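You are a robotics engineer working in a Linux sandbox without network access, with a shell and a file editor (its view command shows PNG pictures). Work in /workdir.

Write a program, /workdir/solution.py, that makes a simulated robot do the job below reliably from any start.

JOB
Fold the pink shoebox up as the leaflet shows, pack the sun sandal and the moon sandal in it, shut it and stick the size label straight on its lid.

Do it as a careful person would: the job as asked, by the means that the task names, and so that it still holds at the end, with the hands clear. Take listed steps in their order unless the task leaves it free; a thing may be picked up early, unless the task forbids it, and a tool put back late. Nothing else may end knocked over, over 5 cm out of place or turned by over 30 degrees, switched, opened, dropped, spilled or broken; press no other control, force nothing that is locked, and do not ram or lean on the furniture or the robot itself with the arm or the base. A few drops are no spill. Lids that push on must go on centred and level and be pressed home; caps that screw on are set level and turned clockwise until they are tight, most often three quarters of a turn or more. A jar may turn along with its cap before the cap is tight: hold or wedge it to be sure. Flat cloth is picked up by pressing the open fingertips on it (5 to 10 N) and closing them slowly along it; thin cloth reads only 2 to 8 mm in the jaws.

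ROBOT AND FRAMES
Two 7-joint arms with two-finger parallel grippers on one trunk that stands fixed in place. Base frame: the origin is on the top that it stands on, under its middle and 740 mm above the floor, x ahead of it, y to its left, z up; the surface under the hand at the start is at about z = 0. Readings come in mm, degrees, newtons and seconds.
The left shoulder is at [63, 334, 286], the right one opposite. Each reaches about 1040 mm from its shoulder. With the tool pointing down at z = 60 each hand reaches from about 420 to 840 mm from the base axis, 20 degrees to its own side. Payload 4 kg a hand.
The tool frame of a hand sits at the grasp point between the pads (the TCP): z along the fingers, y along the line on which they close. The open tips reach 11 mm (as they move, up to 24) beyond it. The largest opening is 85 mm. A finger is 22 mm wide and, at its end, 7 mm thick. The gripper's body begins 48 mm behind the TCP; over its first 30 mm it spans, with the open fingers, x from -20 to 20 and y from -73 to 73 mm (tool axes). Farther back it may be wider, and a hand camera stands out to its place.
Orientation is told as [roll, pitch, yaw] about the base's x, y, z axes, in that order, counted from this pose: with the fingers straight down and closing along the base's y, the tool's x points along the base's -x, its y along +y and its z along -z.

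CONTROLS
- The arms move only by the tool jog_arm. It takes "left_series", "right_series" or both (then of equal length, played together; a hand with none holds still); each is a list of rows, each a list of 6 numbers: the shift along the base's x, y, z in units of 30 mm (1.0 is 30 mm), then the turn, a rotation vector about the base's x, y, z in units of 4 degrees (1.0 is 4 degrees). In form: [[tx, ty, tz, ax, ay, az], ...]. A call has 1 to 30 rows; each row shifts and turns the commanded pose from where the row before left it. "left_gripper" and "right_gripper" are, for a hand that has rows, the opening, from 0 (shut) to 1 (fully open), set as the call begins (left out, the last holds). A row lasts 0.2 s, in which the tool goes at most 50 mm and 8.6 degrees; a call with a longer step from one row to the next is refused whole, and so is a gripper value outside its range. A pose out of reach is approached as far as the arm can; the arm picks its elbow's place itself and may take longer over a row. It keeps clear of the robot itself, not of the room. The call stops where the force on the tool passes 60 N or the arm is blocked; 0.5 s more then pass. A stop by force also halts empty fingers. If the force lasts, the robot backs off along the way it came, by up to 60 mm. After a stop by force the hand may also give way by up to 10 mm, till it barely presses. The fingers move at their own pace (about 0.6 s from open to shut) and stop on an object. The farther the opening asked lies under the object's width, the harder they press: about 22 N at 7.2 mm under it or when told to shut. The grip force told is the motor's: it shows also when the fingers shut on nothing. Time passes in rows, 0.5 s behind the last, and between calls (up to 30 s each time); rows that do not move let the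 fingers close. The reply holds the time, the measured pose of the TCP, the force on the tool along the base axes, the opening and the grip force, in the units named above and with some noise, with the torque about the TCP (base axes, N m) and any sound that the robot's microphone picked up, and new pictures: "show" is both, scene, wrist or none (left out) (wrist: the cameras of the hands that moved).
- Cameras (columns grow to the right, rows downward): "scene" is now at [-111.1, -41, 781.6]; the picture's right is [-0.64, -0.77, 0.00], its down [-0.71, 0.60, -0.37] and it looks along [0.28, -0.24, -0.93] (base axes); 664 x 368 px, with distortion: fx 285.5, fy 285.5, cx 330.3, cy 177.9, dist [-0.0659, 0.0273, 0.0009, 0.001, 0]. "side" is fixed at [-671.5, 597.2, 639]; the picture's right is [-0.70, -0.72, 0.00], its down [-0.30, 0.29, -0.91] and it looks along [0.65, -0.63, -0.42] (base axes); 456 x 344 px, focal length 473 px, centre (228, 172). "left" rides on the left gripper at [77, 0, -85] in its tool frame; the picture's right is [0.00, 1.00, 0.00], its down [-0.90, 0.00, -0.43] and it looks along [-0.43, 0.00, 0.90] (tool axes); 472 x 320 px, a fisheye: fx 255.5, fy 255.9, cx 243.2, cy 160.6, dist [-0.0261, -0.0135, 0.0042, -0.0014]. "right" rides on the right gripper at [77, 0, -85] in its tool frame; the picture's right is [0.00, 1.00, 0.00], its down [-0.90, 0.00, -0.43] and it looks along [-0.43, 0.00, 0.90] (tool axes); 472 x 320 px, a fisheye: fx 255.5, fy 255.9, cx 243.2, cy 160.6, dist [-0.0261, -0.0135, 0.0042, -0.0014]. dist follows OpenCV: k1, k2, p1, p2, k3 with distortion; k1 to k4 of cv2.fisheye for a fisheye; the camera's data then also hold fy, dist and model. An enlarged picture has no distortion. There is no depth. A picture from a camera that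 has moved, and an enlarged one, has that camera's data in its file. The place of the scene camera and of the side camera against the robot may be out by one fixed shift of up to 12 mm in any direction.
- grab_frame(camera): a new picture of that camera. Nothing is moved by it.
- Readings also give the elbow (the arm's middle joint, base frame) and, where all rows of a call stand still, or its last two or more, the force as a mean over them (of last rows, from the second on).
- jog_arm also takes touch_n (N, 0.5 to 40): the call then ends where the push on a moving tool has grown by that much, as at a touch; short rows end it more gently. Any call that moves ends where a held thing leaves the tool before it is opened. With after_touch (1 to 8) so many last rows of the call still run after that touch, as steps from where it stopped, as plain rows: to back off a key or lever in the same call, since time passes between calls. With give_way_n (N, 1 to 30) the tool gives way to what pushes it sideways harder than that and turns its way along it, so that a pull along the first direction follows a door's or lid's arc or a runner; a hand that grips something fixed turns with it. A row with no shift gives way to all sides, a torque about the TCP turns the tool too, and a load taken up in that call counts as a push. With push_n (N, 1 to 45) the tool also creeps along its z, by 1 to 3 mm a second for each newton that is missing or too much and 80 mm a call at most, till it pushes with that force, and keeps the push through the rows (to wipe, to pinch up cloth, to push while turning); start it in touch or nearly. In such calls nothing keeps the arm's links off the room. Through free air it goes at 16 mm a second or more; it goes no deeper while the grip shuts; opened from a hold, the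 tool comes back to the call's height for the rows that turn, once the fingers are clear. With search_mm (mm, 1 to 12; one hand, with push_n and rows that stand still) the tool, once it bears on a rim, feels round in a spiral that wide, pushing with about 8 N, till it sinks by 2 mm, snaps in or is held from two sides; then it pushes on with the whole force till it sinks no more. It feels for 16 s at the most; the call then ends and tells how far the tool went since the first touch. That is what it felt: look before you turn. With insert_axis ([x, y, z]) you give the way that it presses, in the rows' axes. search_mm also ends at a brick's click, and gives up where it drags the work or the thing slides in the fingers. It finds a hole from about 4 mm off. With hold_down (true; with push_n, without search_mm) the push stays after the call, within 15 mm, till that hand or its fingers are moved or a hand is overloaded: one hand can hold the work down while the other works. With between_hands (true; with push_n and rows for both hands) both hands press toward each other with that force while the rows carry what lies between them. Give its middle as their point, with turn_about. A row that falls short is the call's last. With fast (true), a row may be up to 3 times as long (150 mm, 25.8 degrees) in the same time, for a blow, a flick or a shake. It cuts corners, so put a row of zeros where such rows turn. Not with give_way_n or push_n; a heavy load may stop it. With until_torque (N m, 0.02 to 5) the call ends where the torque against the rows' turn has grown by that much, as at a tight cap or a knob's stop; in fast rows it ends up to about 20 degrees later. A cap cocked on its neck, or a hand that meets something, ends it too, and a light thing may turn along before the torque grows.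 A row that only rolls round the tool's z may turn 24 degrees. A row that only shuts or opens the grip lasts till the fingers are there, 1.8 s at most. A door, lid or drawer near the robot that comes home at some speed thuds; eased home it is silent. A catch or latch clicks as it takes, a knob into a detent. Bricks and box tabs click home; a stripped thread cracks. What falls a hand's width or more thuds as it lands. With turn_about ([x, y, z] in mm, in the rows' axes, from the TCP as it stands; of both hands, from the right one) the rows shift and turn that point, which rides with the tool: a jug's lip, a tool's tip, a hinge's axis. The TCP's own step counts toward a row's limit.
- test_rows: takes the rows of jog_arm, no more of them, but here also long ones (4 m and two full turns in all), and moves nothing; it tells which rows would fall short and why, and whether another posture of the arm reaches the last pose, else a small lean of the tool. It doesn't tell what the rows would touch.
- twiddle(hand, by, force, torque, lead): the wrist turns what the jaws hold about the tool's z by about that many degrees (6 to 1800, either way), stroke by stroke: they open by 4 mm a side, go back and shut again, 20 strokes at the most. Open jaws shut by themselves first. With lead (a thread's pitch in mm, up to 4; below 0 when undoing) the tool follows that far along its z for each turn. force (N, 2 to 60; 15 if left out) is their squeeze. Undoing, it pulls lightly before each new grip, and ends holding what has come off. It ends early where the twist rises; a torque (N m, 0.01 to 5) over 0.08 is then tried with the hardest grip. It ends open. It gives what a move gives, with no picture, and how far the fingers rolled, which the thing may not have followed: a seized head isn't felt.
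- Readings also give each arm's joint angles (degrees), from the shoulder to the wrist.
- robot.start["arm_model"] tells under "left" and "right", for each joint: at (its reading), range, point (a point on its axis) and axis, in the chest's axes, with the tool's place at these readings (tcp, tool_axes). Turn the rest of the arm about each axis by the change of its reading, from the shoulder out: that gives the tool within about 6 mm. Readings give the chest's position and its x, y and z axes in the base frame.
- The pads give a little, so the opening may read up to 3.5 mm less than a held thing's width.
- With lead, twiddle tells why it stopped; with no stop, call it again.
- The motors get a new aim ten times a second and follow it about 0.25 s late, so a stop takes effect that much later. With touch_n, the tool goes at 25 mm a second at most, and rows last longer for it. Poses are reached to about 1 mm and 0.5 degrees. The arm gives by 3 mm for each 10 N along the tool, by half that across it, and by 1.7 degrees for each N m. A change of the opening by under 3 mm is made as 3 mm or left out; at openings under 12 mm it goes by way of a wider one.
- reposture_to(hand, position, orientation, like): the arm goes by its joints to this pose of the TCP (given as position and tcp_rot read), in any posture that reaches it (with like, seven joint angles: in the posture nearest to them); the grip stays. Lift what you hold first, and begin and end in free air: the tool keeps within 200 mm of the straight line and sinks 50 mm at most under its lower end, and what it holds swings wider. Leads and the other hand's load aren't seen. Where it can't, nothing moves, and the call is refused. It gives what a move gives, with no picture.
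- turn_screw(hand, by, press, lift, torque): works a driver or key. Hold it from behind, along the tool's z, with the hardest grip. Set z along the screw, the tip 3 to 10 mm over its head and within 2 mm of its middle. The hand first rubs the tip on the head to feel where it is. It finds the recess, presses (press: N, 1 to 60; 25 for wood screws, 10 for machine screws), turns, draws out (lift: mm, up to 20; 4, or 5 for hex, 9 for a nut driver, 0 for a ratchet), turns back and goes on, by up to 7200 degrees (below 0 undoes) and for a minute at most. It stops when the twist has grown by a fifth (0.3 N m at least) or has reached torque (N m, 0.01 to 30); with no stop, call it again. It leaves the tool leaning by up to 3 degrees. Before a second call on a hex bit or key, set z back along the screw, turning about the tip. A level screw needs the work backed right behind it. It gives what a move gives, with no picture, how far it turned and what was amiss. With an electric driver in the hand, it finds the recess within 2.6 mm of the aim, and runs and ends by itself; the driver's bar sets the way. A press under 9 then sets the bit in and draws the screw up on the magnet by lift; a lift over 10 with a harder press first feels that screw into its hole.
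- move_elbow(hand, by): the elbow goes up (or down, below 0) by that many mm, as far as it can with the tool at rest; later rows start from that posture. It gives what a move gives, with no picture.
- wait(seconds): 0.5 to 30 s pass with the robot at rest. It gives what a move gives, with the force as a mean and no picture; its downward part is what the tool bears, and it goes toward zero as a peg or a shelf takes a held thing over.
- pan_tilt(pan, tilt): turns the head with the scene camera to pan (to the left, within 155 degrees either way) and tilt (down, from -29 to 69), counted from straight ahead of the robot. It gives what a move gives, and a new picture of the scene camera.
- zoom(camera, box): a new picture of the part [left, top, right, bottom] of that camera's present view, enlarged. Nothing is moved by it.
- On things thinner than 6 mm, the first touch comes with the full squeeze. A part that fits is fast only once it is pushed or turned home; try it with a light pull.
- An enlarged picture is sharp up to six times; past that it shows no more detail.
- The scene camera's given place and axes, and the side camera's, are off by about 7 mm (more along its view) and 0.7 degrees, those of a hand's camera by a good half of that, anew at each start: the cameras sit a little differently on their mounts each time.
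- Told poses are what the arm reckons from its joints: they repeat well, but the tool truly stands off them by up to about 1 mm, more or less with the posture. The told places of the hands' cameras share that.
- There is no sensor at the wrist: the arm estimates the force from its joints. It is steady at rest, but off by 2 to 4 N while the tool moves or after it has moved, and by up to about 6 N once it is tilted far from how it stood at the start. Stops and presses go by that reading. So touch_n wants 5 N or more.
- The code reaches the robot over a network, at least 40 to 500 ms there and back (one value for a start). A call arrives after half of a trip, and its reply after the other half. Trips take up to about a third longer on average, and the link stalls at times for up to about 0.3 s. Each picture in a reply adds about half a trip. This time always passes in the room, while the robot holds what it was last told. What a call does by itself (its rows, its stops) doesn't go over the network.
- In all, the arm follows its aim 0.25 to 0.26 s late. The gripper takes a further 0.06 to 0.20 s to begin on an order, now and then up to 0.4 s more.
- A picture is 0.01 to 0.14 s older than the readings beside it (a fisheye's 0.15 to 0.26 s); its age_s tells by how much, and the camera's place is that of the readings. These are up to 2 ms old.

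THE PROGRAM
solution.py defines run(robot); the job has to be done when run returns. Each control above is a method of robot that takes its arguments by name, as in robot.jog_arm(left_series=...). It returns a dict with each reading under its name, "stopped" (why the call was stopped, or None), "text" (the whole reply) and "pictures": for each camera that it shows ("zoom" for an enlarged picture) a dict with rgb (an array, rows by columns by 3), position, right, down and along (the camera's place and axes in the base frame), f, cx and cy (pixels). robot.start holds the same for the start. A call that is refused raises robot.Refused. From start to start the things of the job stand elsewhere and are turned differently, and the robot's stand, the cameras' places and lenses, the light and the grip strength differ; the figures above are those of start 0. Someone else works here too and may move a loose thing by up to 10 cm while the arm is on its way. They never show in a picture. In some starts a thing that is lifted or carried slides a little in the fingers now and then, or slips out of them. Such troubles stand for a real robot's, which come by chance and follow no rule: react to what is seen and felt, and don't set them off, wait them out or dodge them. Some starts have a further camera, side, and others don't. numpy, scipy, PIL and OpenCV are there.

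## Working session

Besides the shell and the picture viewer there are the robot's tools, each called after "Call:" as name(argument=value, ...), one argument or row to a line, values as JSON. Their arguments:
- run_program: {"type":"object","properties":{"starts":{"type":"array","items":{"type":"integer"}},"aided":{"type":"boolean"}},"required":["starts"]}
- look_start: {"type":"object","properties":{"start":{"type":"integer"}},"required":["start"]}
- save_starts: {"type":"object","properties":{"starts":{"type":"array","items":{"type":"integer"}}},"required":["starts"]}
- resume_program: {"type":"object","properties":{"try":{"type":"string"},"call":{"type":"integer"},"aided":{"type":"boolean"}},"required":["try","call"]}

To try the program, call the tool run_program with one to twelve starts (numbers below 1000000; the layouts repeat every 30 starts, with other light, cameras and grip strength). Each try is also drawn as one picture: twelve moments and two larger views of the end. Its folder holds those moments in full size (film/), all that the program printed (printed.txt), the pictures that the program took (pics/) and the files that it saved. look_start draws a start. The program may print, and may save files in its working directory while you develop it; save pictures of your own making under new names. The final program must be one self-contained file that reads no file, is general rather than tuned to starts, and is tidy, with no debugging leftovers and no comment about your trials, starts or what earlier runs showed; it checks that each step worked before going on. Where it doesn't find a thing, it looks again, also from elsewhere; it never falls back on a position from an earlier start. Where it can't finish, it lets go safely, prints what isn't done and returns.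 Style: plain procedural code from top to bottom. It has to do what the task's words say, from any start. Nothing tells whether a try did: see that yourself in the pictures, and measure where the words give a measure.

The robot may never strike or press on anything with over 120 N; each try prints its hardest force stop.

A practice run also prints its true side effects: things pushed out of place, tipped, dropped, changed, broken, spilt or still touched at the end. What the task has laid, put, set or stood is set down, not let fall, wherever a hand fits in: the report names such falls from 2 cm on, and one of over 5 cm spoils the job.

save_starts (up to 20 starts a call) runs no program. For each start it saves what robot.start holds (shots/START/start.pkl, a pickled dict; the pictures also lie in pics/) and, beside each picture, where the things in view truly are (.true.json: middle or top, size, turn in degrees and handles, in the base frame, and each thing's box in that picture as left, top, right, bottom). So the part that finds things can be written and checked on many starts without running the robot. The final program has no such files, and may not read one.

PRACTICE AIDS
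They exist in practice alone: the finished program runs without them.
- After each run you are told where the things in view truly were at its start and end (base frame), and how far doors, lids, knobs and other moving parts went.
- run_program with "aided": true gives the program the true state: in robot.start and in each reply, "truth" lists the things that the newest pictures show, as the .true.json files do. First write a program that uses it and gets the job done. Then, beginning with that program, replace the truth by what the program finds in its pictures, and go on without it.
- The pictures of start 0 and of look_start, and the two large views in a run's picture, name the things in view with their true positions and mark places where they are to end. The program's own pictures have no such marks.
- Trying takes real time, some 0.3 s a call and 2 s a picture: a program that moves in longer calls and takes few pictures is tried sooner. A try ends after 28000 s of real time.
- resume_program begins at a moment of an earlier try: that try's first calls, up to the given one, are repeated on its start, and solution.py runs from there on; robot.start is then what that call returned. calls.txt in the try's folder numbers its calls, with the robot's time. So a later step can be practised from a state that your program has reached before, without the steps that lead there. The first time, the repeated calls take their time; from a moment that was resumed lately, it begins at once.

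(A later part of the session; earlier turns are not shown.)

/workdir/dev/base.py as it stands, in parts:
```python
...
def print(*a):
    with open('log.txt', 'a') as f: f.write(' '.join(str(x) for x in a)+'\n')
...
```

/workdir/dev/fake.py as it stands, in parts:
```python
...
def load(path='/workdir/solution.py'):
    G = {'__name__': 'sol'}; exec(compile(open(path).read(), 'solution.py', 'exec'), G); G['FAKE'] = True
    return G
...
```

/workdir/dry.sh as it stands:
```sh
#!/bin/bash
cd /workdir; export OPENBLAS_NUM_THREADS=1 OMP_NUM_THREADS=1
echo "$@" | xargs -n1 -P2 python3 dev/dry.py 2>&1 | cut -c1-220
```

```bash
cd /workdir && cat src/e_shift.py src/e_pack.py dev/dry.py dev/fake.py dev/off.py
```

```text
# ---------------------------------------------------------------- moving the box about

DRAG_RADIUS, DRAG_FORCE = 200.0, 12.0


def handles():
    """Pinches on standing card by which the box can be slid, each with a cost."""
    folds = WORLD['folds']
    if folds['front'] > 65 and folds['lid'] < 30:
        spots = [('front', (u, -98), -Y) for u in (35, -35)]
    elif folds['back'] < 10 and folds['tuck'] > 55:
        spots = [('tuck', (u, TUCK_END - 28), Y) for u in (0, 40, -40)]
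    else:
        spots = []
    return [(pinch_on(name, {}, spot, out, spin, lean), abs(lean) / 3)
            for (name, spot, out), spin, lean in itertools.product(spots, (1, -1), (0, 15, -15, 30, -30, 42, -42))]


def slide_box(path):
    """Take the box by standing card and slide it along a path, or part of it. Returns whether a hand could."""
    for share in (1, 0.6, 0.3):
        spots, ways = along_path(path, share, 16), []
        for number, (grip, cost) in enumerate(handles()):
            poses = [compose(level_pose(*spot), grip) for spot in spots]
            ways.append(way([backed(poses[0], 70)] + poses + [backed(poses[-1], 70)], 40, cost, number=number, tag=share))
        found = pairings(ways, card=[])
        if found:
            work, _ = get_ready(found)
            if look_at_box() < 15 and handles():
                spots += np.linspace(wrap_spots(box_spot() - spots[0]), 0, len(spots))
                poses = [compose(inverse(WORLD['box']), compose(level_pose(*spot), handles()[work['number']][0])) for spot in spots]
                if not run_legs(work['hand'], [leg([backed(poses[0], 70), poses[0]], opening=40), leg(poses[:1], opening=0),
                                               leg(poses, 15), leg(poses[-1:], opening=40), leg([backed(poses[-1], 70)])]):
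                    draw_back(work['hand'])
                WORLD['box'] = level_pose(*spots[-1])
                look_at_box(doubt=10)
            return True
    return False


def dragged(spots, shifts, middle):
    """The spots that the box goes through when a finger draws spots on its card by these shifts."""
    tracks = [np.tile(box_spot(), (len(spots), 1))]
    for _ in range(6):
        axes = about_z(np.radians(tracks[-1][:, 2]))
        arms = (axes @ (spots - middle)[..., None])[..., 0]
        twists = np.cross(arms, shifts / 6)[:, 2] / (DRAG_RADIUS ** 2 + np.sum(arms ** 2, 1))
        slips = ((axes - about_z(twists) @ axes) @ spots[..., None])[..., 0]
        tracks.append(tracks[-1] + shifts / 6 + slips + np.degrees(twists)[:, None] * Z)
    return np.stack(tracks, 1)


def good_drags(goal):
    """Drags that bring the box nearer to a spot, the best first: the place to press, the shift and the end."""
    poses, points = panel_poses(WORLD['folds']), box_points([{}])
    if WORLD['folds']['lid'] > 80:
        pads = vec(*itertools.product((-50, 0, 50), (-20, 20), [LID_TOP]))
    else:
        flats = [prism(ORIGIN, PANELS[name][3], -99, 99) for name in PANELS if np.abs(poses[name][0]).max() < 12]
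        pads = vec(*itertools.product((-195, -125, -55, 0, 55, 125, 195), (-95, -25, 25, 95, 170, 215, 280), [CARD]))
        pads = pads[np.min([distance_to(flat, pads) for flat in flats], 0) < -20]
    middle, random = points.mean(0) * (1, 1, 0), WORLD['random']
    wanted = place(level_pose(*goal), pads) - place(WORLD['box'], pads)
    errors = lambda spots: np.hypot(np.linalg.norm(spread_over(spots, middle) - place(level_pose(*goal), middle), axis=1),
                                    7 * wrap(spots[:, 2] - goal[2]))
    now, drags = errors(box_spot()[None])[0], []
    need = min(10, *room_at(np.array([box_spot(), goal]), points)) - 8
    for pad, shift in zip(pads, wanted):
        shifts = random.uniform(0.2, 1.4, (150, 1)) * shift + random.normal(0, now / 4, (150, 3)) * (1, 1, 0)
        tracks = dragged(np.tile(pad, (150, 1)), shifts, middle)
        free = room_at(tracks[:, 2::2].reshape(-1, 3), points).reshape(150, -1).min(1) > need
        left = np.where(free, errors(tracks[:, -1]) / now, np.inf)
        for best in {np.argmin(left), np.argmin(left + np.linalg.norm(shifts, axis=1) // 120)}:
            drags.append((left[best], pad, shifts[best], tracks[best, -1]))
    return [drag[1:] for drag in sorted(drags, key=lambda drag: drag[0]) if drag[0] < 0.93]


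def drag_box(goal):
    """Press shut fingers on the card and draw it over the table toward a spot. Returns whether a hand could."""
    for pad, shift, end in good_drags(goal):
        ways = []
        for spin, tilt, lean in itertools.product((1, -1), (-15, 0, -30, 15), (0, 15, -15, 30, -30)):
            first = standing_on(place(WORLD['box'], pad), pusher(unit(shift), spin, tilt, lean))
            poses = [backed(first, 80), first, shifted(first, shift), backed(shifted(first, shift + 20 * Z), 90)]
            ways.append(way(poses, 0, abs(tilt + 12) / 3 + abs(lean) / 3, touch=pad[2] > CARD, tag=(pad, spin, tilt, lean)))
        found = pairings(ways)
        if found:
            work, _ = get_ready(found)
            hand, poses = work['hand'], work['poses']
            if look_at_box() < 15:
                move(hand, [shifted(poses[1], 2 * Z)], opening=0)
                press_down(hand, DRAG_FORCE)
                move(hand, [shifted(WORLD['aim'][hand], shift)], 10, push_n=DRAG_FORCE, insert_axis=[0, 0, -1])
                share = (tool_pose(hand)[0] - poses[1][0]) @ shift / (shift @ shift)
                WORLD['aim'][hand] = tool_pose(hand)
                move(hand, [shifted(tool_pose(hand), 25 * Z), backed(shifted(tool_pose(hand), 25 * Z), 90)])
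                WORLD['aim'][hand] = tool_pose(hand)
                WORLD['box'] = blend(WORLD['box'], level_pose(*end), share)
                look_at_box(doubt=10 + np.linalg.norm(shift) / 6)
            return True
    return False


def clear_sandals(path, plan, jobs, pairing):
    """Lay aside the sandals that are in the way of the box or of the hands."""
    spreads = [(along_path(path, 1, 20), box_points([{}]))] + [(spot[None], job['spread']) for spot, job in zip(plan, jobs)]
    swept = np.vstack([spread_over(spots, share * points).reshape(-1, 3) for spots, points in spreads for share in (1, 0.6)])
    centres = np.vstack([swept] + [w['balls'][0].reshape(-1, 3) for w in pairing[1:]])
    radii = np.concatenate([0 * swept[:, 0]] + [np.resize(w['balls'][1], w['balls'][0].size // 3) for w in pairing[1:]])
    low = centres[:, 2] - radii < np.where(radii > 0, 60, 200)
    for name in SANDALS:
        if name in WORLD['solids'] and (distance_to(WORLD['solids'][name], centres) - radii).min() < (12 if WORLD['fuss'] else 40):
            lay_aside(name, (centres[low] * (1, 1, 0), radii[low]))
    WORLD['fuss'] = 30


def settle_box(task, jobs):
    """See to it that the box stands where a task can be done. Returns the pairings for it there."""
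    goal = WORLD['plan'].get(jobs[0]['name'])
    goal = goal if goal is not None and apart(goal, box_spot()) < 40 else None
    for attempt in range(12):
        here = box_spot()
        off = np.inf if goal is None else apart(goal, here)
        if off < 40 + 6 * attempt or (attempt == 0 and WORLD['plan'] and spot_costs(jobs[0], here[None]) < 10):
            found = pairings_at(here, task) if room_at(here[None], jobs[0]['spread']) > 0 else []
            if found:
                return found
        if goal is None or attempt == 0 or off < 8:
            plan, pairing = plan_spots(task, jobs[:8] if WORLD['plan'] else jobs)
            goal, WORLD['plan'] = plan[0], {job['name']: spot for job, spot in zip(jobs, plan)}
            clear_sandals(without_sandals(path_to, goal), plan, jobs, pairing)
        if apart(goal, box_spot()) >= 8:
            path = without_sandals(path_to, goal)
            if not (slide_box(path) or drag_box(path[1])):
                goal = None
    raise RuntimeError('the box does not come to a place where the hands can work on it')
# ---------------------------------------------------------------- the sandals

SANDAL_BALLS = np.array([(x, 0, 14, 25) for x in (-42, -14, 14, 42)], float)
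NOTHING = np.zeros((0, 4))


def note_sandal(name, pose):
    WORLD['things'][name] = pose
    WORLD['solids'].pop(name, None)
    if not packed(name):
        WORLD['solids'][name] = prism(pose, SANDAL, 0, 28)


def packed(name):
    u, v, _ = place(inverse(WORLD['box']), WORLD['things'][name][0])
    return WORLD['folds']['outer', -1] > 80 and abs(u) < 60 and abs(v) < 50


def take_ways():
    """Ways to take a sandal across its waist, in its own frame."""
    ways = []
    for spin, lean in itertools.product((0, 180), (0, 15, -15, 30, -30, 45, -45)):
        grip = tip_at(vec(0, 0, 9 + 8 * sin(abs(lean))), turn(Y, lean) @ turn(Z, spin) @ DOWN, 43)
        ways.append(way([backed(grip, 90), grip, shifted(grip, 70 * Z)], 62, abs(lean) / 3, grip=grip, tag=(spin, lean)))
    return ways


def takes_of(name):
    """The best option for each grip in which a hand can take a sandal from where it lies."""
    solid, takes = WORLD['solids'].pop(name, None), []
    for hand, take in itertools.product(HANDS, take_ways()):
        takes += [{**take, 'hands': (hand,), 'cost': found['cost']}
                  for found in options(hand, [take], WORLD['things'][name], box_solids())[:1]]
    if solid:
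        WORLD['solids'][name] = solid
    return takes


def put_ways(takes, spots, height):
    """Ways to set a sandal down at one of some spots, each a pose and a cost."""
    return [way([shifted(pose, height * spot[1][:, 2]), pose], 52, cost + take['cost'], take['hands'],
                take=take, spot=spot, tag=take['tag'])
            for take in takes for spot, cost in spots for pose in [compose(spot, take['grip'])]]


def carry(name, found, in_box):
    """Take a sandal and set it down in one of some ways. It may be left elsewhere, so look for it afterward."""
    take, start = found[0][1]['take'], WORLD['things'][name]
    WORLD['solids'].pop(name, None)
    hand = get_ready(pairings([take], frame=start))[0]['hand']
    if not glance(name, hand) or np.linalg.norm(WORLD['things'][name][0] - start[0]) > 20:
        return
    WORLD['solids'].pop(name, None)
    poses = [compose(WORLD['things'][name], pose) for pose in take['poses']]
    move(hand, poses[:2], 15, 62)
    set_opening(hand, 28)
    pause(0.5)
    move(hand, poses[2:], 15)
    if reading(hand, 'opening') < 32:
        return
    WORLD['load'][hand] = np.c_[place(inverse(take['grip']), SANDAL_BALLS[:, :3]), SANDAL_BALLS[:, 3]]
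    frame = WORLD['box'] if in_box else ORIGIN
    put = get_ready(pairings([put for _, put, _ in found if put['take'] is take], frame=frame, card=[]))[0]
    if in_box:
        look_at_box()
        frame = WORLD['box']
    poses = [compose(frame, pose) for pose in put['poses']]
    move(hand, poses, 10)
    WORLD['load'][hand] = NOTHING
    set_opening(hand, float(reading(hand, 'opening')) + 9)
    move(hand, poses[:1], 10)
    WORLD['things'][name] = compose(frame, put['spot'])


def lay_aside(name, busy):
    """Carry a sandal to a free spot on the table, away from some balls."""
    points, uprights = at_height(SANDAL, 20), [take for take in take_ways() if take['cost'] == 0]
    for _ in range(4):
        takes, spots = takes_of(name), table_spots(6000)
        gaps = gap_between((spread_over(spots, SANDAL_BALLS[::3, :3]), 25), busy)
        room = room_at(spots, points)
        spots, gaps, room = (values[(gaps > 15) & (room > 20)] for values in (spots, gaps, room))
        costs = rough_costs({'ways': takes, 'holds': None}, spots) + np.maximum(0, 130 - gaps) / 3 + np.maximum(0, 50 - room)
        for hand in HANDS:
            costs += np.minimum(12, rough_costs({'ways': [{**w, 'hands': (hand,)} for w in uprights], 'holds': None}, spots))
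        _, found = best_of(spots, costs + apart(box_spot() * (1, 1, 0), spots * (1, 1, 0)) / 50,
                           lambda spot: pairings(put_ways(takes, [(level_pose(*spot, 1), 0)], 70)), 2)
        if not found:
            return
        carry(name, found, False)
        seek(name)
        if gap_between((place(WORLD['things'][name], SANDAL_BALLS[::3, :3]), 25), busy) > 5:
            return


def pack_job(name):
    """The first sandal is set down in the middle, the second on its inner edge in the lane that is left."""
    bed = (vec(0, 0, 5), np.eye(3)) if name == SANDALS[0] else (vec(0, -23, 11), turn(X, -16))
    beds = [(compose(bed, level_pose(0, 0, yaw)), 0) for yaw in (0, 180)]
    takes = [take for take in takes_of(name) if take['grip'][1][2, 2] < -0.9]
    return {**job_of(put_ways(takes, beds, 130), None, {name: 1}, set(PANELS) - set(LID)), 'do': pack}


def pack(task, found):
    name = task.args[0]
    carry(name, found, True)
    seek(name)
    WORLD['folds'][name] = packed(name)


def nudge_job():
    """The open fingers push the first sandal over to the back wall."""
    ways = []
    for spin, tilt, lean in itertools.product((1, -1), (0, -12, -24), (0, 12, -12)):
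        poses = [standing_on(vec(0, v, 7 + 25 * sin(abs(lean))), pusher(Y, spin, tilt, lean)) for v in (-42, 2, -12)]
        legs = [leg([backed(poses[0], 90), poses[0]], 15, opening=45), leg(poses[1:], 6), leg([backed(poses[2], 110)])]
        ways.append(stroke([legs], abs(tilt + 12) / 3 + abs(lean) / 2, tag=(spin, tilt, lean)))
    return job_of(ways, None, {'nudged': 1}, set(PANELS) - set(LID))
# kinematic dry run of the whole flow on a stored layout: python3 dev/dry.py [-v] starts
exec(open('dev/off.py').read())
sys.path.insert(0,'dev'); from fake import Fake
import traceback
for f_ in ('e_shift','e_pack','f_label','g_main'): exec(compile(open(f'/workdir/src/{f_}.py').read(),f_,'exec'))
V='-v' in sys.argv; OUT=[]
def log(*a):
    if V or '!!!' in str(a[0]): print(*a)
def peek(*a): pass
def st(h): return ''
def look_at_box(expected={},doubt=4): WORLD['folds'].update(expected); return 0
def glance(name,hand): return True
def seek(name):
    if name in SANDALS: note_sandal(name,WORLD['things'][name])
def label_in_hand(hand,grip): return grip
def nm(t): return (t.func.__name__[:-4]+''.join(str(a)[:2] for a in t.args)) if hasattr(t,'func') else t.__name__[:-4]
_settle=settle_box
def settle_box(task,jobs):
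    WORLD['task']=nm(task); f=_settle(task,jobs); OUT.append(f'{f[0][0]:.0f}'); log(nm(task),box_spot().round(),round(f[0][0]),[(w['hand'],w.get('tag')) for w in f[0][1:]],f"t{WORLD['robot'].t:.0f} cpu{time.time()-t0:.0f}"); return f
def wrapf(name,letter):
    g=globals()[name]
    def f(*a):
        r=g(*a); OUT.append(letter+('!' if r is False else '')); log('   ',name,np.array([p for i,p in enumerate(r[0]) if i==0 or (p!=r[0][i-1]).any()]).round().astype(int).tolist() if name=='plan_spots' else WORLD['things'][a[0]][0] if name=='lay_aside' else (r,box_spot().round())); return r
    globals()[name]=f
for a in (('drag_box','D'),('lay_aside','P'),('plan_spots','F')): wrapf(*a)
_sl=slide_box
def slide_box(p):
    r=_sl(p)
    if r or handles(): OUT.append('S' if r else 'S!'); log('    slide',r,box_spot().round())
    return r
_gr=get_ready
def get_ready(f):
    try: return _gr(f)
    except RuntimeError:
        log('   no route',len(f),[(reading(h,'joint angles').round(), round(float(clearance(h,arm_balls(h,reading(h,'joint angles'),float(reading(h,'opening'))),box_solids(),False)))) for h in HANDS],[(w['hand'],w['joints'].round(),round(float(clearance(w['hand'],arm_balls(w['hand'],w['joints'],float(reading(w['hand'],'opening'))),box_solids(),False)))) for p in f[:1] for w in p[1:]]); raise
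for n in [int(a) for a in sys.argv[1:] if a.isdigit()]:
    T=room_of(n); t0=time.time(); OUT.clear()
    r=Fake(globals(),n); WORLD.update(robot=r,things={},plan={},fuss=0); note(r.start); WORLD['aim']={h:tool_pose(h) for h in HANDS}
    WORLD['folds'].update(dict.fromkeys(SANDALS+('nudged','labelled','rubbed'),0)); WORLD['things']['size label']=WORLD['label']
    if 'note_label' in globals(): note_label(WORLD['label'])
    for k in SANDALS: note_sandal(k,compose(tpose(T[k]),level_pose(0,0,90)))
    try: work(); e='ok'
    except Exception as x:
        e=f"FAIL {WORLD.get('task')} {x}"
        if V or not isinstance(x,RuntimeError): traceback.print_exc(-4)
    print(n,e,' '.join(OUT),f't{r.t:.0f} cpu{time.time()-t0:.0f}',flush=True)
# kinematic stand-in for the robot: python3 dev/fake.py START | checkpoint.pkl
import sys, pickle, json, glob, os, time
import numpy as np
from scipy.spatial.transform import Rotation
def load(path='/workdir/solution.py'):
    G = {'__name__': 'sol'}; exec(compile(open(path).read(), 'solution.py', 'exec'), G); G['FAKE'] = True
    return G
class Fake:
    class Refused(Exception): pass
    def __init__(s, G, src):
        s.G = G; s.t = 0; s.n = 0
        if str(src).isdigit():
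            d = pickle.load(open(f'/workdir/shots/{src}/start.pkl', 'rb')); th = {}
            for f in glob.glob(f'/workdir/shots/{src}/pics/*.true.json'):
                for t in json.load(open(f))['things']: th[t['name']] = t
            s.truth = list(th.values())
        else:
            c = pickle.load(open(src, 'rb')); d = c['W']['reading']; s.truth = list(c['T'].values())
        s.q = {h: np.array(d[h+'_joint angles'], float) for h in ('left', 'right')}
        s.g = {h: d[h+'_opening'] for h in s.q}
        s.start = s.reply()
    def reply(s):
        r = {'t': s.t, 'stopped': None, 'truth': s.truth, 'pictures': {'scene': None}, 'text': ''}; s.n += 1
        for h, q in s.q.items():
            p, R = s.G['forward'](h, q)[2:4]
            r.update({h+'_position': p, h+'_tcp_rot': Rotation.from_matrix(R @ s.G['DOWN']).as_euler('xyz', degrees=True), h+'_joint angles': q.copy(), h+'_opening': s.g[h], h+'_contact_force': [0, 0, 15]})
        return r
    def jog_arm(s, **kw):
        for h in s.q:
            p, R = s.G['forward'](h, s.q[h])[2:4]
            if h+'_gripper' in kw: s.g[h] = 43 if abs(kw[h+'_gripper']*85-28) < .01 else kw[h+'_gripper']*85
            for row in kw.get(h+'_series', []):
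                p = p+np.array(row[:3])*30; R = Rotation.from_rotvec(np.radians(row[3:])*4).as_matrix() @ R
                q, e = s.G['follow'](h, s.q[h][None], p[None], R[None]); s.q[h] = q[0]; s.t += 0.2
                if e[0] > 8 or (q[0] > s.G['JOINT_HIGH']).any() or (q[0] < s.G['JOINT_LOW']).any(): s.G['log']('!!! jog beyond limits', h, q[0].round(), e)
        s.t += 0.8
        return s.reply()
    def reposture_to(s, hand, position, orientation, like):
        s.t += 1.5+np.abs(s.q[hand]-like).max()/40; s.q[hand] = np.array(like); return s.reply()
    def wait(s, seconds): s.t += seconds; return s.reply()
    def pan_tilt(s, **k): return s.reply()
    def grab_frame(s, **k): return s.reply()
if __name__ == '__main__':
    G = load(); G['log'] = print
    G['snap'] = G['peek'] = G['mark'] = lambda *a, **k: None
    sb = G['see_box']
    G['see_box'] = lambda *a, **k: print('see', *a) if 'box' in G['WORLD'] else sb()
    r = Fake(G, sys.argv[1]); G['run'](r); print('sim time', r.t, 'calls', r.n)
# offline helpers: exec(open('dev/off.py').read())
import pickle,sys,time,glob,json
from PIL import Image
for f_ in ('a_geo','b_arm','c_see'): exec(compile(open(f'/workdir/src/{f_}.py').read(),f_,'exec'))
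np.set_printoptions(precision=1,suppress=True,linewidth=200)
def fresh():
    WORLD.clear(); WORLD.update(load={h: np.zeros((0, 4)) for h in HANDS}, solids={}, random=np.random.default_rng(0), folds={n: 0. for n in PANELS}, mounts={c:np.zeros(6) for c in ('scene',)+HANDS}, tints={}, clicks=0, poster=[])
def cam_of(s): return s['kind'].split()[-1] if s['kind'].split()[-1] in HANDS else 'scene'
def dev(s):
    WORLD['reading']=s['reading']; return developed(s,cam_of(s))
def data(n): return pickle.load(open(f'/workdir/data/{n}.pkl','rb'))
def tpose(t,z=0): return level_pose(*t['centre'][:2],t['yaw'],z)
def sheet(tiles,cols,name='a',scale=1):
    h=max(t.shape[0] for t in tiles); w=max(t.shape[1] for t in tiles); M=np.zeros((h*((len(tiles)+cols-1)//cols),w*cols,3),np.uint8)
    for i,t in enumerate(tiles): M[h*(i//cols):h*(i//cols)+t.shape[0],w*(i%cols):w*(i%cols)+t.shape[1]]=t
    if scale!=1: M=cv2.resize(M,None,fx=scale,fy=scale,interpolation=cv2.INTER_AREA)
    Image.fromarray(M).save(f'/workdir/pics/{name}.png'); print(M.shape)
for f_ in ('d_place','d_fold'): exec(compile(open(f'/workdir/src/{f_}.py').read(),f_,'exec'))
def room_of(n):
    fresh(); S=data(n); T=S[-1]['truth']; P=[dev(s) for s in S if not s['kind'].startswith('zoom')]
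    map_room(P); WORLD['box']=tpose(T['pink shoebox'])
    b=covered([p[3] for p in PANELS.values()],WORLD['box'])
    for k in SANDALS: b|=covered([SANDAL],compose(tpose(T[k]),level_pose(0,0,90)))
    b=grown(b,25)
    for p in P: b|=chart([p],('table',))[0]>.9
    mark_bare(b); WORLD['label']=tpose(T['size label'],FEEDER_TOP); WORLD['reading']=S[0]['reading']
    return T
JOBS=[(tuck_lift_job,),(back_wall_job,),(front_wall_job,),(ear_job,'front',1),(ear_job,'back',1),(ear_job,'front',-1),(ear_job,'back',-1),(side_crease_job,1),(side_roll_job,1),(side_crease_job,-1),(side_roll_job,-1),(wing_job,1),(wing_job,-1),(raise_lid_job,),(tuck_in_job,),(press_lid_job,)]
```

```bash
cd /workdir && (./dry.sh $(seq 1 29) > /tmp/dry_all.txt 2>&1 &) ; cat dev/stub.py dev/e_label.py dev/collect.py
```

```text
# ---- dev helpers
import time, pickle, traceback
from PIL import Image
np.set_printoptions(precision=1, suppress=True, linewidth=200)
WORLD['clicks'] = 0
T = {}; T0 = time.time()
def log(*a):
    with open('log.txt', 'a') as f: f.write(' '.join(str(x) for x in a)+'\n')
_note = note
def note(reply):
    if reply.get('truth'):
        WORLD['seen'] = [t['name'].replace('pink shoebox ', '') for t in reply['truth']]
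        for t in reply['truth']: T[t['name'].replace('pink shoebox ', '')] = t
    if reply.get('stopped'): log('   STOP', reply['stopped'][:250])
    WORLD['calls'] = WORLD.get('calls', -1)+1
    return _note(reply)
TN = {'front': 'front wall', 'back': 'back wall', 'lid': 'lid', 'tuck': 'tuck flap'}
for s_, n_ in ((1, 'right'), (-1, 'left')):
    TN.update({('front ear', s_): n_+' front ear', ('back ear', s_): n_+' back ear', ('outer', s_): n_+' outer wall', ('rim', s_): n_+' wall top', ('inner', s_): n_+' inner wall', ('wing', s_): n_+' lid wing'})
def short(n): return n if isinstance(n, str) else ''.join(w[0] for w in n[0].split())+'+-'[n[1] < 0]
def true_box():
    b = T['pink shoebox']; yaw = b['yaw']
    ys = [yaw+wrap(heading(np.array(T[TN[n]]['axis'])*PANELS[n][2][0])-yaw) for n in ('front', 'back', 'lid', 'tuck') if TN[n] in WORLD['seen']]
    return level_pose(b['centre'][0], b['centre'][1], np.clip(np.mean(ys), yaw-0.5, yaw+0.5) if ys else yaw)
LAST = {}
def angles():
    b = T.get('pink shoebox', {})
    now = {'box': f"{[round(x) for x in b.get('centre', [])]}y{b.get('yaw', 0):.0f}t{b.get('tilt')}".replace(' ', '')}
    now.update({short(k): f"{'=' if n in WORLD['seen'] else '?'}{round(T[n]['now']) if abs(T[n]['now']) > 1.5 else 0}" for k, n in TN.items() if n in T})
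    out = ' '.join(k+v for k, v in now.items() if LAST.get(k, '=0')[1:] != v[1:]); LAST.update(now)
    return f"#{WORLD['calls']} t{WORLD['reading']['t']:.0f} "+out
def peek(label='', cams=('scene',)):
    seen = []
    for c in cams: note(WORLD['robot'].grab_frame(camera=c)); seen += WORLD['seen']
    WORLD['seen'] = seen
    log(label, angles())
def st(h):
    return f"{h[0]} e{((tool_pose(h)[0]-WORLD['aim'][h][0])@WORLD['box'][1]).round().astype(int).tolist()} F{(reading(h, 'contact_force')@WORLD['box'][1]).round().astype(int).tolist()} o{reading(h, 'opening')}".replace(', ', ',')
def snap(name, cam='scene', rad=220, at=None):
    pic = note(WORLD['robot'].grab_frame(camera=cam))['pictures'][cam] if cam != 'scene' or 'scene_pic' not in WORLD else WORLD['scene_pic']
    if cam in ('scene', 'side'):
        p = WORLD['box'][0]+50*Z if at is None else at
        uv = project(pic, p); k = rad*pic['f']/np.linalg.norm(p-pic['position']); H, W = pic['rgb'].shape[:2]
        pic = note(WORLD['robot'].zoom(camera=cam, box=[int(max(0, uv[0]-k)), int(max(0, uv[1]-k*.7)), int(min(W, uv[0]+k)), int(min(H, uv[1]+k*.7))]))['pictures']['zoom']
    Image.fromarray(pic['rgb']).save(name+'.png'); log(name, angles())
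_get_ready = get_ready
def get_ready(found):
    t = time.time()
    w, h = _get_ready(found)
    log('  ready', len(found), [(x['hand'], round(x['cost']), round(x.get('room', 0)), x.get('tag')) for x in (w, h)], 'dq', max(np.abs(reading(x['hand'], 'joint angles')-x['joints']).max().round() for x in (w, h)), f'real {time.time()-T0:.0f}')
    return w, h
def begin(robot):
    WORLD.update(robot=robot, load={h: np.zeros((0, 4)) for h in HANDS}, solids={}, random=np.random.default_rng(0), folds={n: 0. for n in PANELS})
    note(robot.start)
    if 'reading' not in WORLD: pause(0.5)
    WORLD['aim'] = {h: tool_pose(h) for h in HANDS}
def mark(name):
    pickle.dump({'W': {k: v for k, v in WORLD.items() if k != 'robot'}, 'T': T}, open(name+'.pkl', 'wb'))
    log('=== MARK', name, 'call', WORLD['calls'], 't', WORLD['reading']['t'])
def restore(robot, run, name):
    import glob
    c = pickle.load(open(glob.glob(f'/workdir/runs/{run}*/{name}.pkl')[0], 'rb')); WORLD.update(c['W']); T.update(c['T']); WORLD['robot'] = robot
_pairings = pairings
def pairings(ways, helps=None, frame=ORIGIN, card=None, help_card=None):
    f = _pairings(ways, helps, frame, card, help_card)
    if not f and not WORLD.get('quiet'):
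        card = box_solids() if card is None else card
        for h in HANDS:
            for nm, ws, cd in (('work', ways, card), ('help', helps, card if help_card is None else help_card)):
                if ws:
                    a, b = len(options(h, ws, frame, cd)), len(options(h, ws, frame, []))
                    keep, WORLD['solids'] = WORLD['solids'], {}
                    log('   NONE', h, nm, 'all', a, 'nocard', b, 'nothing', len(options(h, ws, frame, []))); WORLD['solids'] = keep
    elif not WORLD.get('quiet'): WORLD['nfound'] = len(f)
    return f
_reposture = reposture
def reposture(hand, a, b):
    try: _reposture(hand, a, b)
    except WORLD['robot'].Refused as e:
        log('   REFUSED', hand, a.round(), b.round(), str(e)[:300]); raise
def run(robot):
    try: main(robot)
    except Exception: log(traceback.format_exc()[-400:])
def close(cam, name, p, rad=22):
    pic = note(WORLD['robot'].grab_frame(camera=cam))['pictures'][cam]
    uv = project(pic, p); k = rad*pic['f']/np.linalg.norm(p-pic['position']); H, W = pic['rgb'].shape[:2]
    pic = note(WORLD['robot'].zoom(camera=cam, box=[int(max(0, uv[0]-k)), int(max(0, uv[1]-k*.7)), int(min(W, uv[0]+k)), int(min(H, uv[1]+k*.7))]))['pictures']['zoom']
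    Image.fromarray(pic['rgb']).save(name+'.png')
def cam_at(p, eye, spin=1):
    al = unit(p-eye); r = unit(np.cross(al, Z))*spin if abs(al[2]) < 0.99 else X*spin
    C = np.c_[r, np.cross(al, r), al]; M = np.c_[vec(0, 1, 0), unit(vec(-.9, 0, -.43)), unit(vec(-.43, 0, .9))]
    ax = C @ M.T
    return eye-ax@vec(77, 0, -85), ax
def main(robot):
    restore(robot, '045_start3', 'l')
    lab = level_pose(299, 723, 101, FEEDER_TOP); feeder = WORLD['solids'].pop('feeder')
    plans = []
    for hand, (grip, cost) in itertools.product(HANDS, label_grips()):
        best = [options(hand, peel_ways(grip), lab, [])[:1], options(hand, lay_ways(grip), WORLD['box'], box_solids())[:1]]
        if all(best): plans.append((cost+best[0][0]['cost']+best[1][0]['cost'], hand, grip))
    _, h, grip = min(plans, key=lambda p: p[0])
    w, _ = get_ready(pairings([{**w, 'hands': (h,)} for w in peel_ways(grip)], frame=lab)); ps = [compose(lab, p) for p in w['poses']]
    def say(n, pic=True, fr=lab):
        if pic: close(h, 'a'+n, place(tool_pose(h), (0, 0, 50)), 70)
        else: note(robot.grab_frame(camera=h))
        t = T['size label']; log(n, st(h), place(inverse(fr), t['centre']), t['yaw'], t['tilt'], t['foot_top_z'], T['label feeder']['centre'], T['label feeder']['tilt'], angles())
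    move(h, ps[:3], 10, opening=32); move(h, ps[3:4], 4); set_opening(h, 0); say('0', 0)
    for a in (15,):
        p = compose(lab, compose(swung(vec(15.3, 0, 0), Y, -a), w['poses'][3])); move(h, [p], 3); say(f'r{a}', 0)
    for d in (12,):
        move(h, [shifted(p, d*Z)], 3); say(f'd{d}', 0)
    move(h, ps[5:], 10); say('2', 0)
    WORLD['solids']['feeder'] = feeder
    WORLD['load'][h] = np.c_[place(inverse(grip), LABEL_BALLS[:, :3]), LABEL_BALLS[:, 3]]
    holds = hold_ways([(-60, 30, LID_TOP), (-60, -20, LID_TOP)])
    w, hd = get_ready(pairings([{**w, 'hands': (h,)} for w in lay_ways(grip)], holds, WORLD['box'], [], box_solids())); ps = on_box(w['poses'])
    WORLD['load'][h] = np.zeros((0, 4)); WORLD['keep'] = h, ps
    mark('m')
    B = WORLD['box']
    move(h, ps[:2], 8); say('3', 1, B)
    move(h, ps[2:4], 4); say('4', 1, B)
    move(h, ps[4:7], 4); say('5', 1, B)
    run_legs(hd['hand'], hd['acts'][0]); say('6', 1, B)
    set_opening(h, 20); pause(0.5); say('7', 1, B)
    move(h, [blend(ps[6], ps[7], 0.4)], 3); say('8', 1, B)
    move(h, ps[7:8], 3); say('9', 1, B)
    move(h, ps[8:], 10); say('x', 1, B)
    run_legs(hd['hand'], hd['acts'][1]); say('y', 1, B)
    mark('n')
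EYE = vec(77, 0, -85)
SHOTS = []
def keep(kind, pic):
    pic = dict(pic); pic['kind'] = kind; pic['reading'] = {k: v for k, v in WORLD['reading'].items() if k not in ('pictures', 'text', 'truth', 'arm_model')}
    pic['truth'] = {k: dict(v) for k, v in T.items()}
    SHOTS.append(pic); return pic
def head(pan, tilt, kind):
    return keep(kind, note(WORLD['robot'].pan_tilt(pan=float(np.clip(pan, -155, 155)), tilt=tilt))['pictures']['scene'])
def zoom_on(pic, p, rad, kind):
    uv = project(pic, p); k = rad*pic['f']/np.linalg.norm(p-pic['position']); H, W = pic['rgb'].shape[:2]
    try: keep(kind, note(WORLD['robot'].zoom(camera='scene', box=[int(max(0, uv[0]-k)), int(max(0, uv[1]-k)), int(min(W, uv[0]+k)), int(min(H, uv[1]+k))]))['pictures']['zoom'])
    except WORLD['robot'].Refused as e: log('zoom refused', kind, e)
def look_ways(target, distance, hands=HANDS, used=()):
    ways = []
    for spin, tilt, lean in itertools.product(range(0, 360, 30), (0, 20, -20), (0, 25, -25)):
        axes = turn(Z, spin) @ turn(Y, tilt) @ turn(X, lean) @ DOWN
        pose = (target - axes @ (EYE + distance * vec(-0.2, 0, 0.98)), axes)
        ways.append(way([pose], 85, (abs(tilt) + abs(lean)) / 4 + sum(max(0, 120 - abs(wrap(spin - s))) for s in used), hands, False, tag=spin))
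    return ways
def hand_look(kind, *a, **k):
    try: w, _ = get_ready(pairings(look_ways(*a, **k)))
    except RuntimeError: log('no look', kind); return None
    keep(kind + ' ' + w['hand'], note(WORLD['robot'].grab_frame(camera=w['hand']))['pictures'][w['hand']])
    return w['tag']
def main(robot):
    begin(robot); WORLD['quiet'] = True
    try:
        for pan in (-140, -70, 0, 70, 140): head(pan, 62, 'survey0')
        for hand in HANDS:
            now = reading(hand, 'joint angles')
            reposture(hand, now, vec(-SIDE[hand] * heading(tool_pose(hand)[0] - SHOULDER[hand]), 0, 0, 35, 0, 70, now[6]))
        for pan in (155, 78, 0, -78, -155): head(pan, 69, 'survey1')
        P = lambda n: level_pose(*T[n]['centre'][:2], T[n]['yaw'])
        WORLD['box'] = P('pink shoebox'); mid = place(WORLD['box'], (0, 90, 0))
        d = mid - vec(-155, 0, 830)
        pic = head(heading(d), float(min(69, np.degrees(np.arctan2(-d[2], np.hypot(d[0], d[1]))))), 'aimed')
        zoom_on(pic, mid, 300, 'zoom blank')
        for n in ('sun sandal', 'moon sandal', 'size label'): zoom_on(pic, vec(*T[n]['centre']), 140, 'zoom ' + n)
        if 'leaflet' not in T: T['leaflet'] = {'centre': [-170, 420, 133], 'yaw': 90, 'guess': True}
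        WORLD['solids']['feeder'] = prism(P('label feeder'), rectangle(-60, 60, -85, 60), 0, 75)
        WORLD['solids']['leaflet'] = prism(P('leaflet'), rectangle(-210, 210, -97, 97), 0, 265)
        WORLD['solids']['wall'] = prism(P('leaflet'), rectangle(-2000, 2000, 130, 900), -700, 2000)
        for hand in HANDS:
            used = []
            for _ in range(3):
                s = hand_look('blank', mid, 340, (hand,), used)
                if s is None: break
                used.append(s)
        for n in ('sun sandal', 'moon sandal', 'size label'): hand_look(n, vec(*T[n]['centre']), 230)
        for hand in HANDS:
            now = reading(hand, 'joint angles')
            reposture(hand, now, vec(-SIDE[hand] * heading(tool_pose(hand)[0] - SHOULDER[hand]), 0, 0, 35, 0, 20, now[6]))
        robot.pan_tilt(pan=0, tilt=-29)
    finally:
        pickle.dump(SHOTS, open('shots.pkl', 'wb')); log('done', WORLD['reading']['t'], f'real {time.time()-T0:.0f}')
def run(robot):
    try: main(robot)
    except Exception: log(traceback.format_exc()[-600:])
```

```bash
cd /workdir && ls runs/045_start3 runs/045_start3/pics | head -40; du -sh runs; df -h /workdir | tail -1; cat dev/truth.py | head -70; cat /tmp/dry_all.txt
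```

```text
runs/045_start3:
calls.txt
film
film.png
l.pkl
log.txt
pics
printed.txt
r.png
s.png
solution.py

runs/045_start3/pics:
398_zoom.json
398_zoom.png
403_scene.json
403_scene.png
404_right.json
404_right.png
406_scene.json
406_scene.png
407_right.json
407_right.png
409_scene.json
409_scene.png
410_left.json
410_left.png
412_scene.json
412_scene.png
413_left.json
413_left.png
415_scene.json
415_scene.png
416_left.json
416_left.png
418_scene.json
418_scene.png
419_left.json
419_left.png
421_scene.json
1.3G	runs
/dev/vda        252G  3.2G   78G   4% /
def aim_head(p):
    d = p-vec(-155, 0, 830)
    WORLD['scene_pic'] = note(WORLD['robot'].pan_tilt(pan=heading(d), tilt=float(min(69, np.degrees(np.arctan2(-d[2], np.hypot(d[0], d[1])))))))['pictures']['scene']
def see_box(label='see', cams=('scene',)):
    peek(label, cams)
    WORLD['box'] = true_box()
    WORLD['folds'].update({k: T[n]['now'] for k, n in TN.items() if n in T})
def true_room():
    t = T.get('label feeder')
    if t: WORLD['solids']['feeder'] = prism(level_pose(t['centre'][0], t['centre'][1], t['yaw']), rectangle(-60, 60, -85, 60), 0, 75)
    WORLD['solids']['leaflet'] = prism(ORIGIN, rectangle(-260, -60, 230, 660), 0, 265)
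    WORLD['solids']['wall'] = prism(ORIGIN, rectangle(-2000, -280, -2000, 2000), -700, 2000)
    WORLD['solids']['shirt'] = prism(level_pose(195, -254, 0), rectangle(-110, 110, -120, 120), 0, 50)
def true_sandal(n):
    t = T[n+' sandal']
    return level_pose(t['centre'][0], t['centre'][1], t['yaw'])
def carry(a, spots):
    ways = []
    for spin, tilt in itertools.product((0, 180), (0, 15, -15, 30, -30)):
        g = (vec(0, 0, 27), turn(X, tilt) @ turn(Z, 90+spin) @ DOWN)
        ways.append(way([backed(g, 90), g, shifted(g, 90*Z)], 70, abs(tilt)/2))
    w, _ = get_ready(pairings(ways, frame=a)); h, ps = w['hand'], [compose(a, p) for p in w['poses']]; g = w['poses'][1]
    move(h, ps[:2], opening=70); set_opening(h, 40); move(h, ps[2:], 40)
    ways = []
    for b in spots:
        q = compose(b, g); ways.append(way([shifted(q, 90*Z), q, backed(q, 90)], 70, hands=(h,)))
    w, _ = get_ready(pairings(ways)); ps = w['poses']
    move(h, ps[:2]); set_opening(h, 70); move(h, ps[2:])
def drag(goal, g, depth):
    ways = []
    for spin in range(0, 360, 30):
        for v, lean in itertools.product((55,), (0, 15, -15)):
            p = standing_on(vec(0, v, CARD), turn(Z, spin) @ turn(Y, lean) @ DOWN)
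            a, b = compose(WORLD['box'], p), compose(goal, p)
            ways.append(way([shifted(a, 50*Z), a, b, shifted(b, 50*Z)], g, abs(lean)/2))
    w, _ = get_ready(pairings(ways)); h, ps = w['hand'], w['poses']
    move(h, [shifted(ps[1], 10*Z)], opening=g); move(h, [shifted(ps[1], -depth*Z)], 5); log(st(h))
    move(h, [shifted(ps[2], -depth*Z)], 12); log(st(h)); move(h, ps[3:])
    WORLD['box'] = goal; see_box(f'drag {goal[0]} {heading(goal[1][:, 0]):.0f}')
CENTROID = vec(0, 56, 0)
def dragged(pose, spot, shift, c=150, n=6):
    poses = [pose]
    for _ in range(n):
        arm = pose[1] @ (spot-CENTROID); d = shift/n
        pose = shifted(compose(swung(place(pose, spot), Z, np.degrees(np.cross(arm, d)[2]/(c*c+arm@arm))), pose), d)
        poses.append(pose)
    return poses
def drag1(spot, shift, depth=6):
    spot = vec(*spot, 0); shift = vec(*shift, 0); ways = []
    track = dragged(WORLD['box'], spot, shift)
    for spin, lean in itertools.product(range(0, 360, 30), (0, 15, -15, 30, -30)):
        p = standing_on(spot+CARD*Z, turn(Z, spin) @ turn(Y, lean) @ DOWN)
        ps = [compose(b, p) for b in track]
        ways.append(way([shifted(ps[0], 50*Z)]+ps+[shifted(ps[-1], 50*Z)], 0, abs(lean)/2+15*abs(ps[3][1][:, 1]@unit(shift)), tag=(spin, lean)))
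    w, _ = get_ready(pairings(ways)); h, ps = w['hand'], w['poses']
    move(h, [shifted(ps[1], 10*Z)], opening=0); move(h, [shifted(ps[1], -depth*Z)], 5)
    move(h, [shifted(p, -depth*Z) for p in ps[2:-1]], 12); log(st(h)); move(h, ps[-1:])
    b0 = WORLD['box']; WORLD['box'] = track[-1]; see_box(f'drag {track[-1][0]} {heading(track[-1][1][:, 0]):.0f}')
    log('  follow', place(WORLD['box'], spot)-place(b0, spot), shift, 'turn', wrap(heading(WORLD['box'][1][:, 0])-heading(b0[1][:, 0])), wrap(heading(track[-1][1][:, 0])-heading(b0[1][:, 0])))
```

```bash
cd /workdir && cat runs/054_start3/log.txt | head -4 | cut -c1-200; python3 -c "
import pickle
S=pickle.load(open('data/5.pkl','rb'))
for s in S[9:]: print(s['kind'],s['rgb'].shape,round(s['f']),round(s['cx']),round(s['cy']),s.get('model'),s['position'],s['along'],s.get('age_s'))
print(S[-1]['truth'].keys()); print(S[-1]['truth']['size label']); print(S[-1]['truth']['sun sandal']); print(S[-1]['truth']['lid']); print(S[-1]['reading'].keys())
"; cat /tmp/dry_all.txt
```

```text
  ready 6 [('left', 20, 93, 54), ('right', 4, 0, None)] dq 2.0 real 13
0 l e[0,0,0] F[-1,-1,0] o0.4 [-1.   0.2 11.5] 101.0 0 [74.0, 101.0] [263.0, 716.0, 38.0] 0 #401 t807 box[367,53,1]y-90t0 front=89 back=91 lid=91 tuck=88 fe+?90 be+?90 o+=90 r+=91 i+=88 w+=96 fe-=90 be
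r15 l e[0,0,1] F[0,-1,0] o0.4 [-3.9  0.8 15.5] 101.0 1 [74.0, 108.0] [263.0, 716.0, 38.0] 0 #403 t809 
d12 l e[0,0,0] F[0,-1,-1] o0.4 [-1.8  1.4 21.5] 100.0 15 [75.0, 120.0] [263.0, 716.0, 38.0] 0 #405 t810 
survey1 (368, 664, 3) 296 330 178 radial [-216.7  -47.5  789.4] [-0.3612 -0.3021 -0.8822] 0.021
aimed (368, 664, 3) 296 330 178 radial [-92.1 -46.7 797.6] [ 0.4615 -0.3173 -0.8285] 0.026
zoom blank (370, 664, 3) 565 335 157 None [-92.1 -46.7 797.6] [ 0.4615 -0.3173 -0.8285] 0.043
zoom sun sandal (370, 664, 3) 1129 618 -46 None [-92.1 -46.7 797.6] [ 0.4615 -0.3173 -0.8285] 0.027
zoom moon sandal (370, 664, 3) 1087 380 -104 None [-92.1 -46.7 797.6] [ 0.4615 -0.3173 -0.8285] 0.033
zoom size label (370, 664, 3) 1434 336 574 None [-92.1 -46.7 797.6] [ 0.4615 -0.3173 -0.8285] 0.04
blank left (320, 472, 3) 256 243 161 fisheye [ 307.6 -267.5  336.1] [-0.0021  0.0924 -0.9957] 0.209
blank left (320, 472, 3) 256 243 161 fisheye [ 396.2 -164.9  289. ] [-0.3597 -0.6142 -0.7024] 0.203
blank left (320, 472, 3) 256 243 161 fisheye [ 239.6 -177.4  301.8] [ 0.4289 -0.3818 -0.8187] 0.223
blank right (320, 472, 3) 256 243 161 fisheye [ 271.8 -375.6  333.8] [ 0.2191  0.375  -0.9008] 0.186
blank right (320, 472, 3) 256 243 161 fisheye [ 374.7 -316.2  334.2] [-4.304e-01 -3.000e-04 -9.027e-01] 0.205
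blank right (320, 472, 3) 256 243 161 fisheye [ 272.3 -256.9  333.9] [ 0.2155 -0.3747 -0.9018] 0.187
sun sandal right (320, 472, 3) 256 243 161 fisheye [267.5 -18.6 240.1] [ 0.2157 -0.3749 -0.9016] 0.196
moon sandal right (320, 472, 3) 256 243 161 fisheye [ 105.8 -172.9  240.9] [ 4.307e-01  6.000e-04 -9.025e-01] 0.203
size label right (320, 472, 3) 256 243 161 fisheye [ 619.1 -557.9  301.4] [-0.2164  0.3749 -0.9015] 0.204
dict_keys(['pink shoebox', 'sun sandal', 'inside', 'moon sandal', 'size label', 'leaflet', 'tuck flap', 'lid', 'right lid wing', 'left lid wing', 'right wall top', 'right inner wall', 'right outer wall', 'right back ear', 'right front ear', 'back wall', 'label feeder', 'front wall', 'left back ear', 'left outer wall', 'left wall top', 'left inner wall', 'left front ear', 'sample box lid'])
{'name': 'size label', 'centre': [596.0, -519.0, 75.0], 'size': [92.0, 92.0, 0.0], 'yaw': -71.0, 'tilt': 0, 'foot_top_z': [74.0, 76.0]}
{'name': 'sun sandal', 'centre': [291.0, -60.0, 14.0], 'size': [49.0, 128.0, 28.0], 'yaw': 99.0, 'tilt': 0, 'foot_top_z': [0.0, 29.0]}
{'name': 'pink shoebox lid', 'centre': [346.0, -229.0, 1.0], 'moves': 'turns', 'axis': [0.91, -0.41, 0.0], 'pivot': [322.0, -283.0, 1.0], 'now': 0.0, 'shut_open': [90.0, 0.0]}
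dict_keys(['stopped', 't', 'left_position', 'left_tcp_rot', 'left_contact_force', 'left_torque', 'left_opening', 'left_grasp_force', 'left_joint angles', 'left_elbow', 'right_position', 'right_tcp_rot', 'right_contact_force', 'right_torque', 'right_opening', 'right_grasp_force', 'right_joint angles', 'right_elbow', 'chest position', 'chest axes', 'head pan, tilt'])
```

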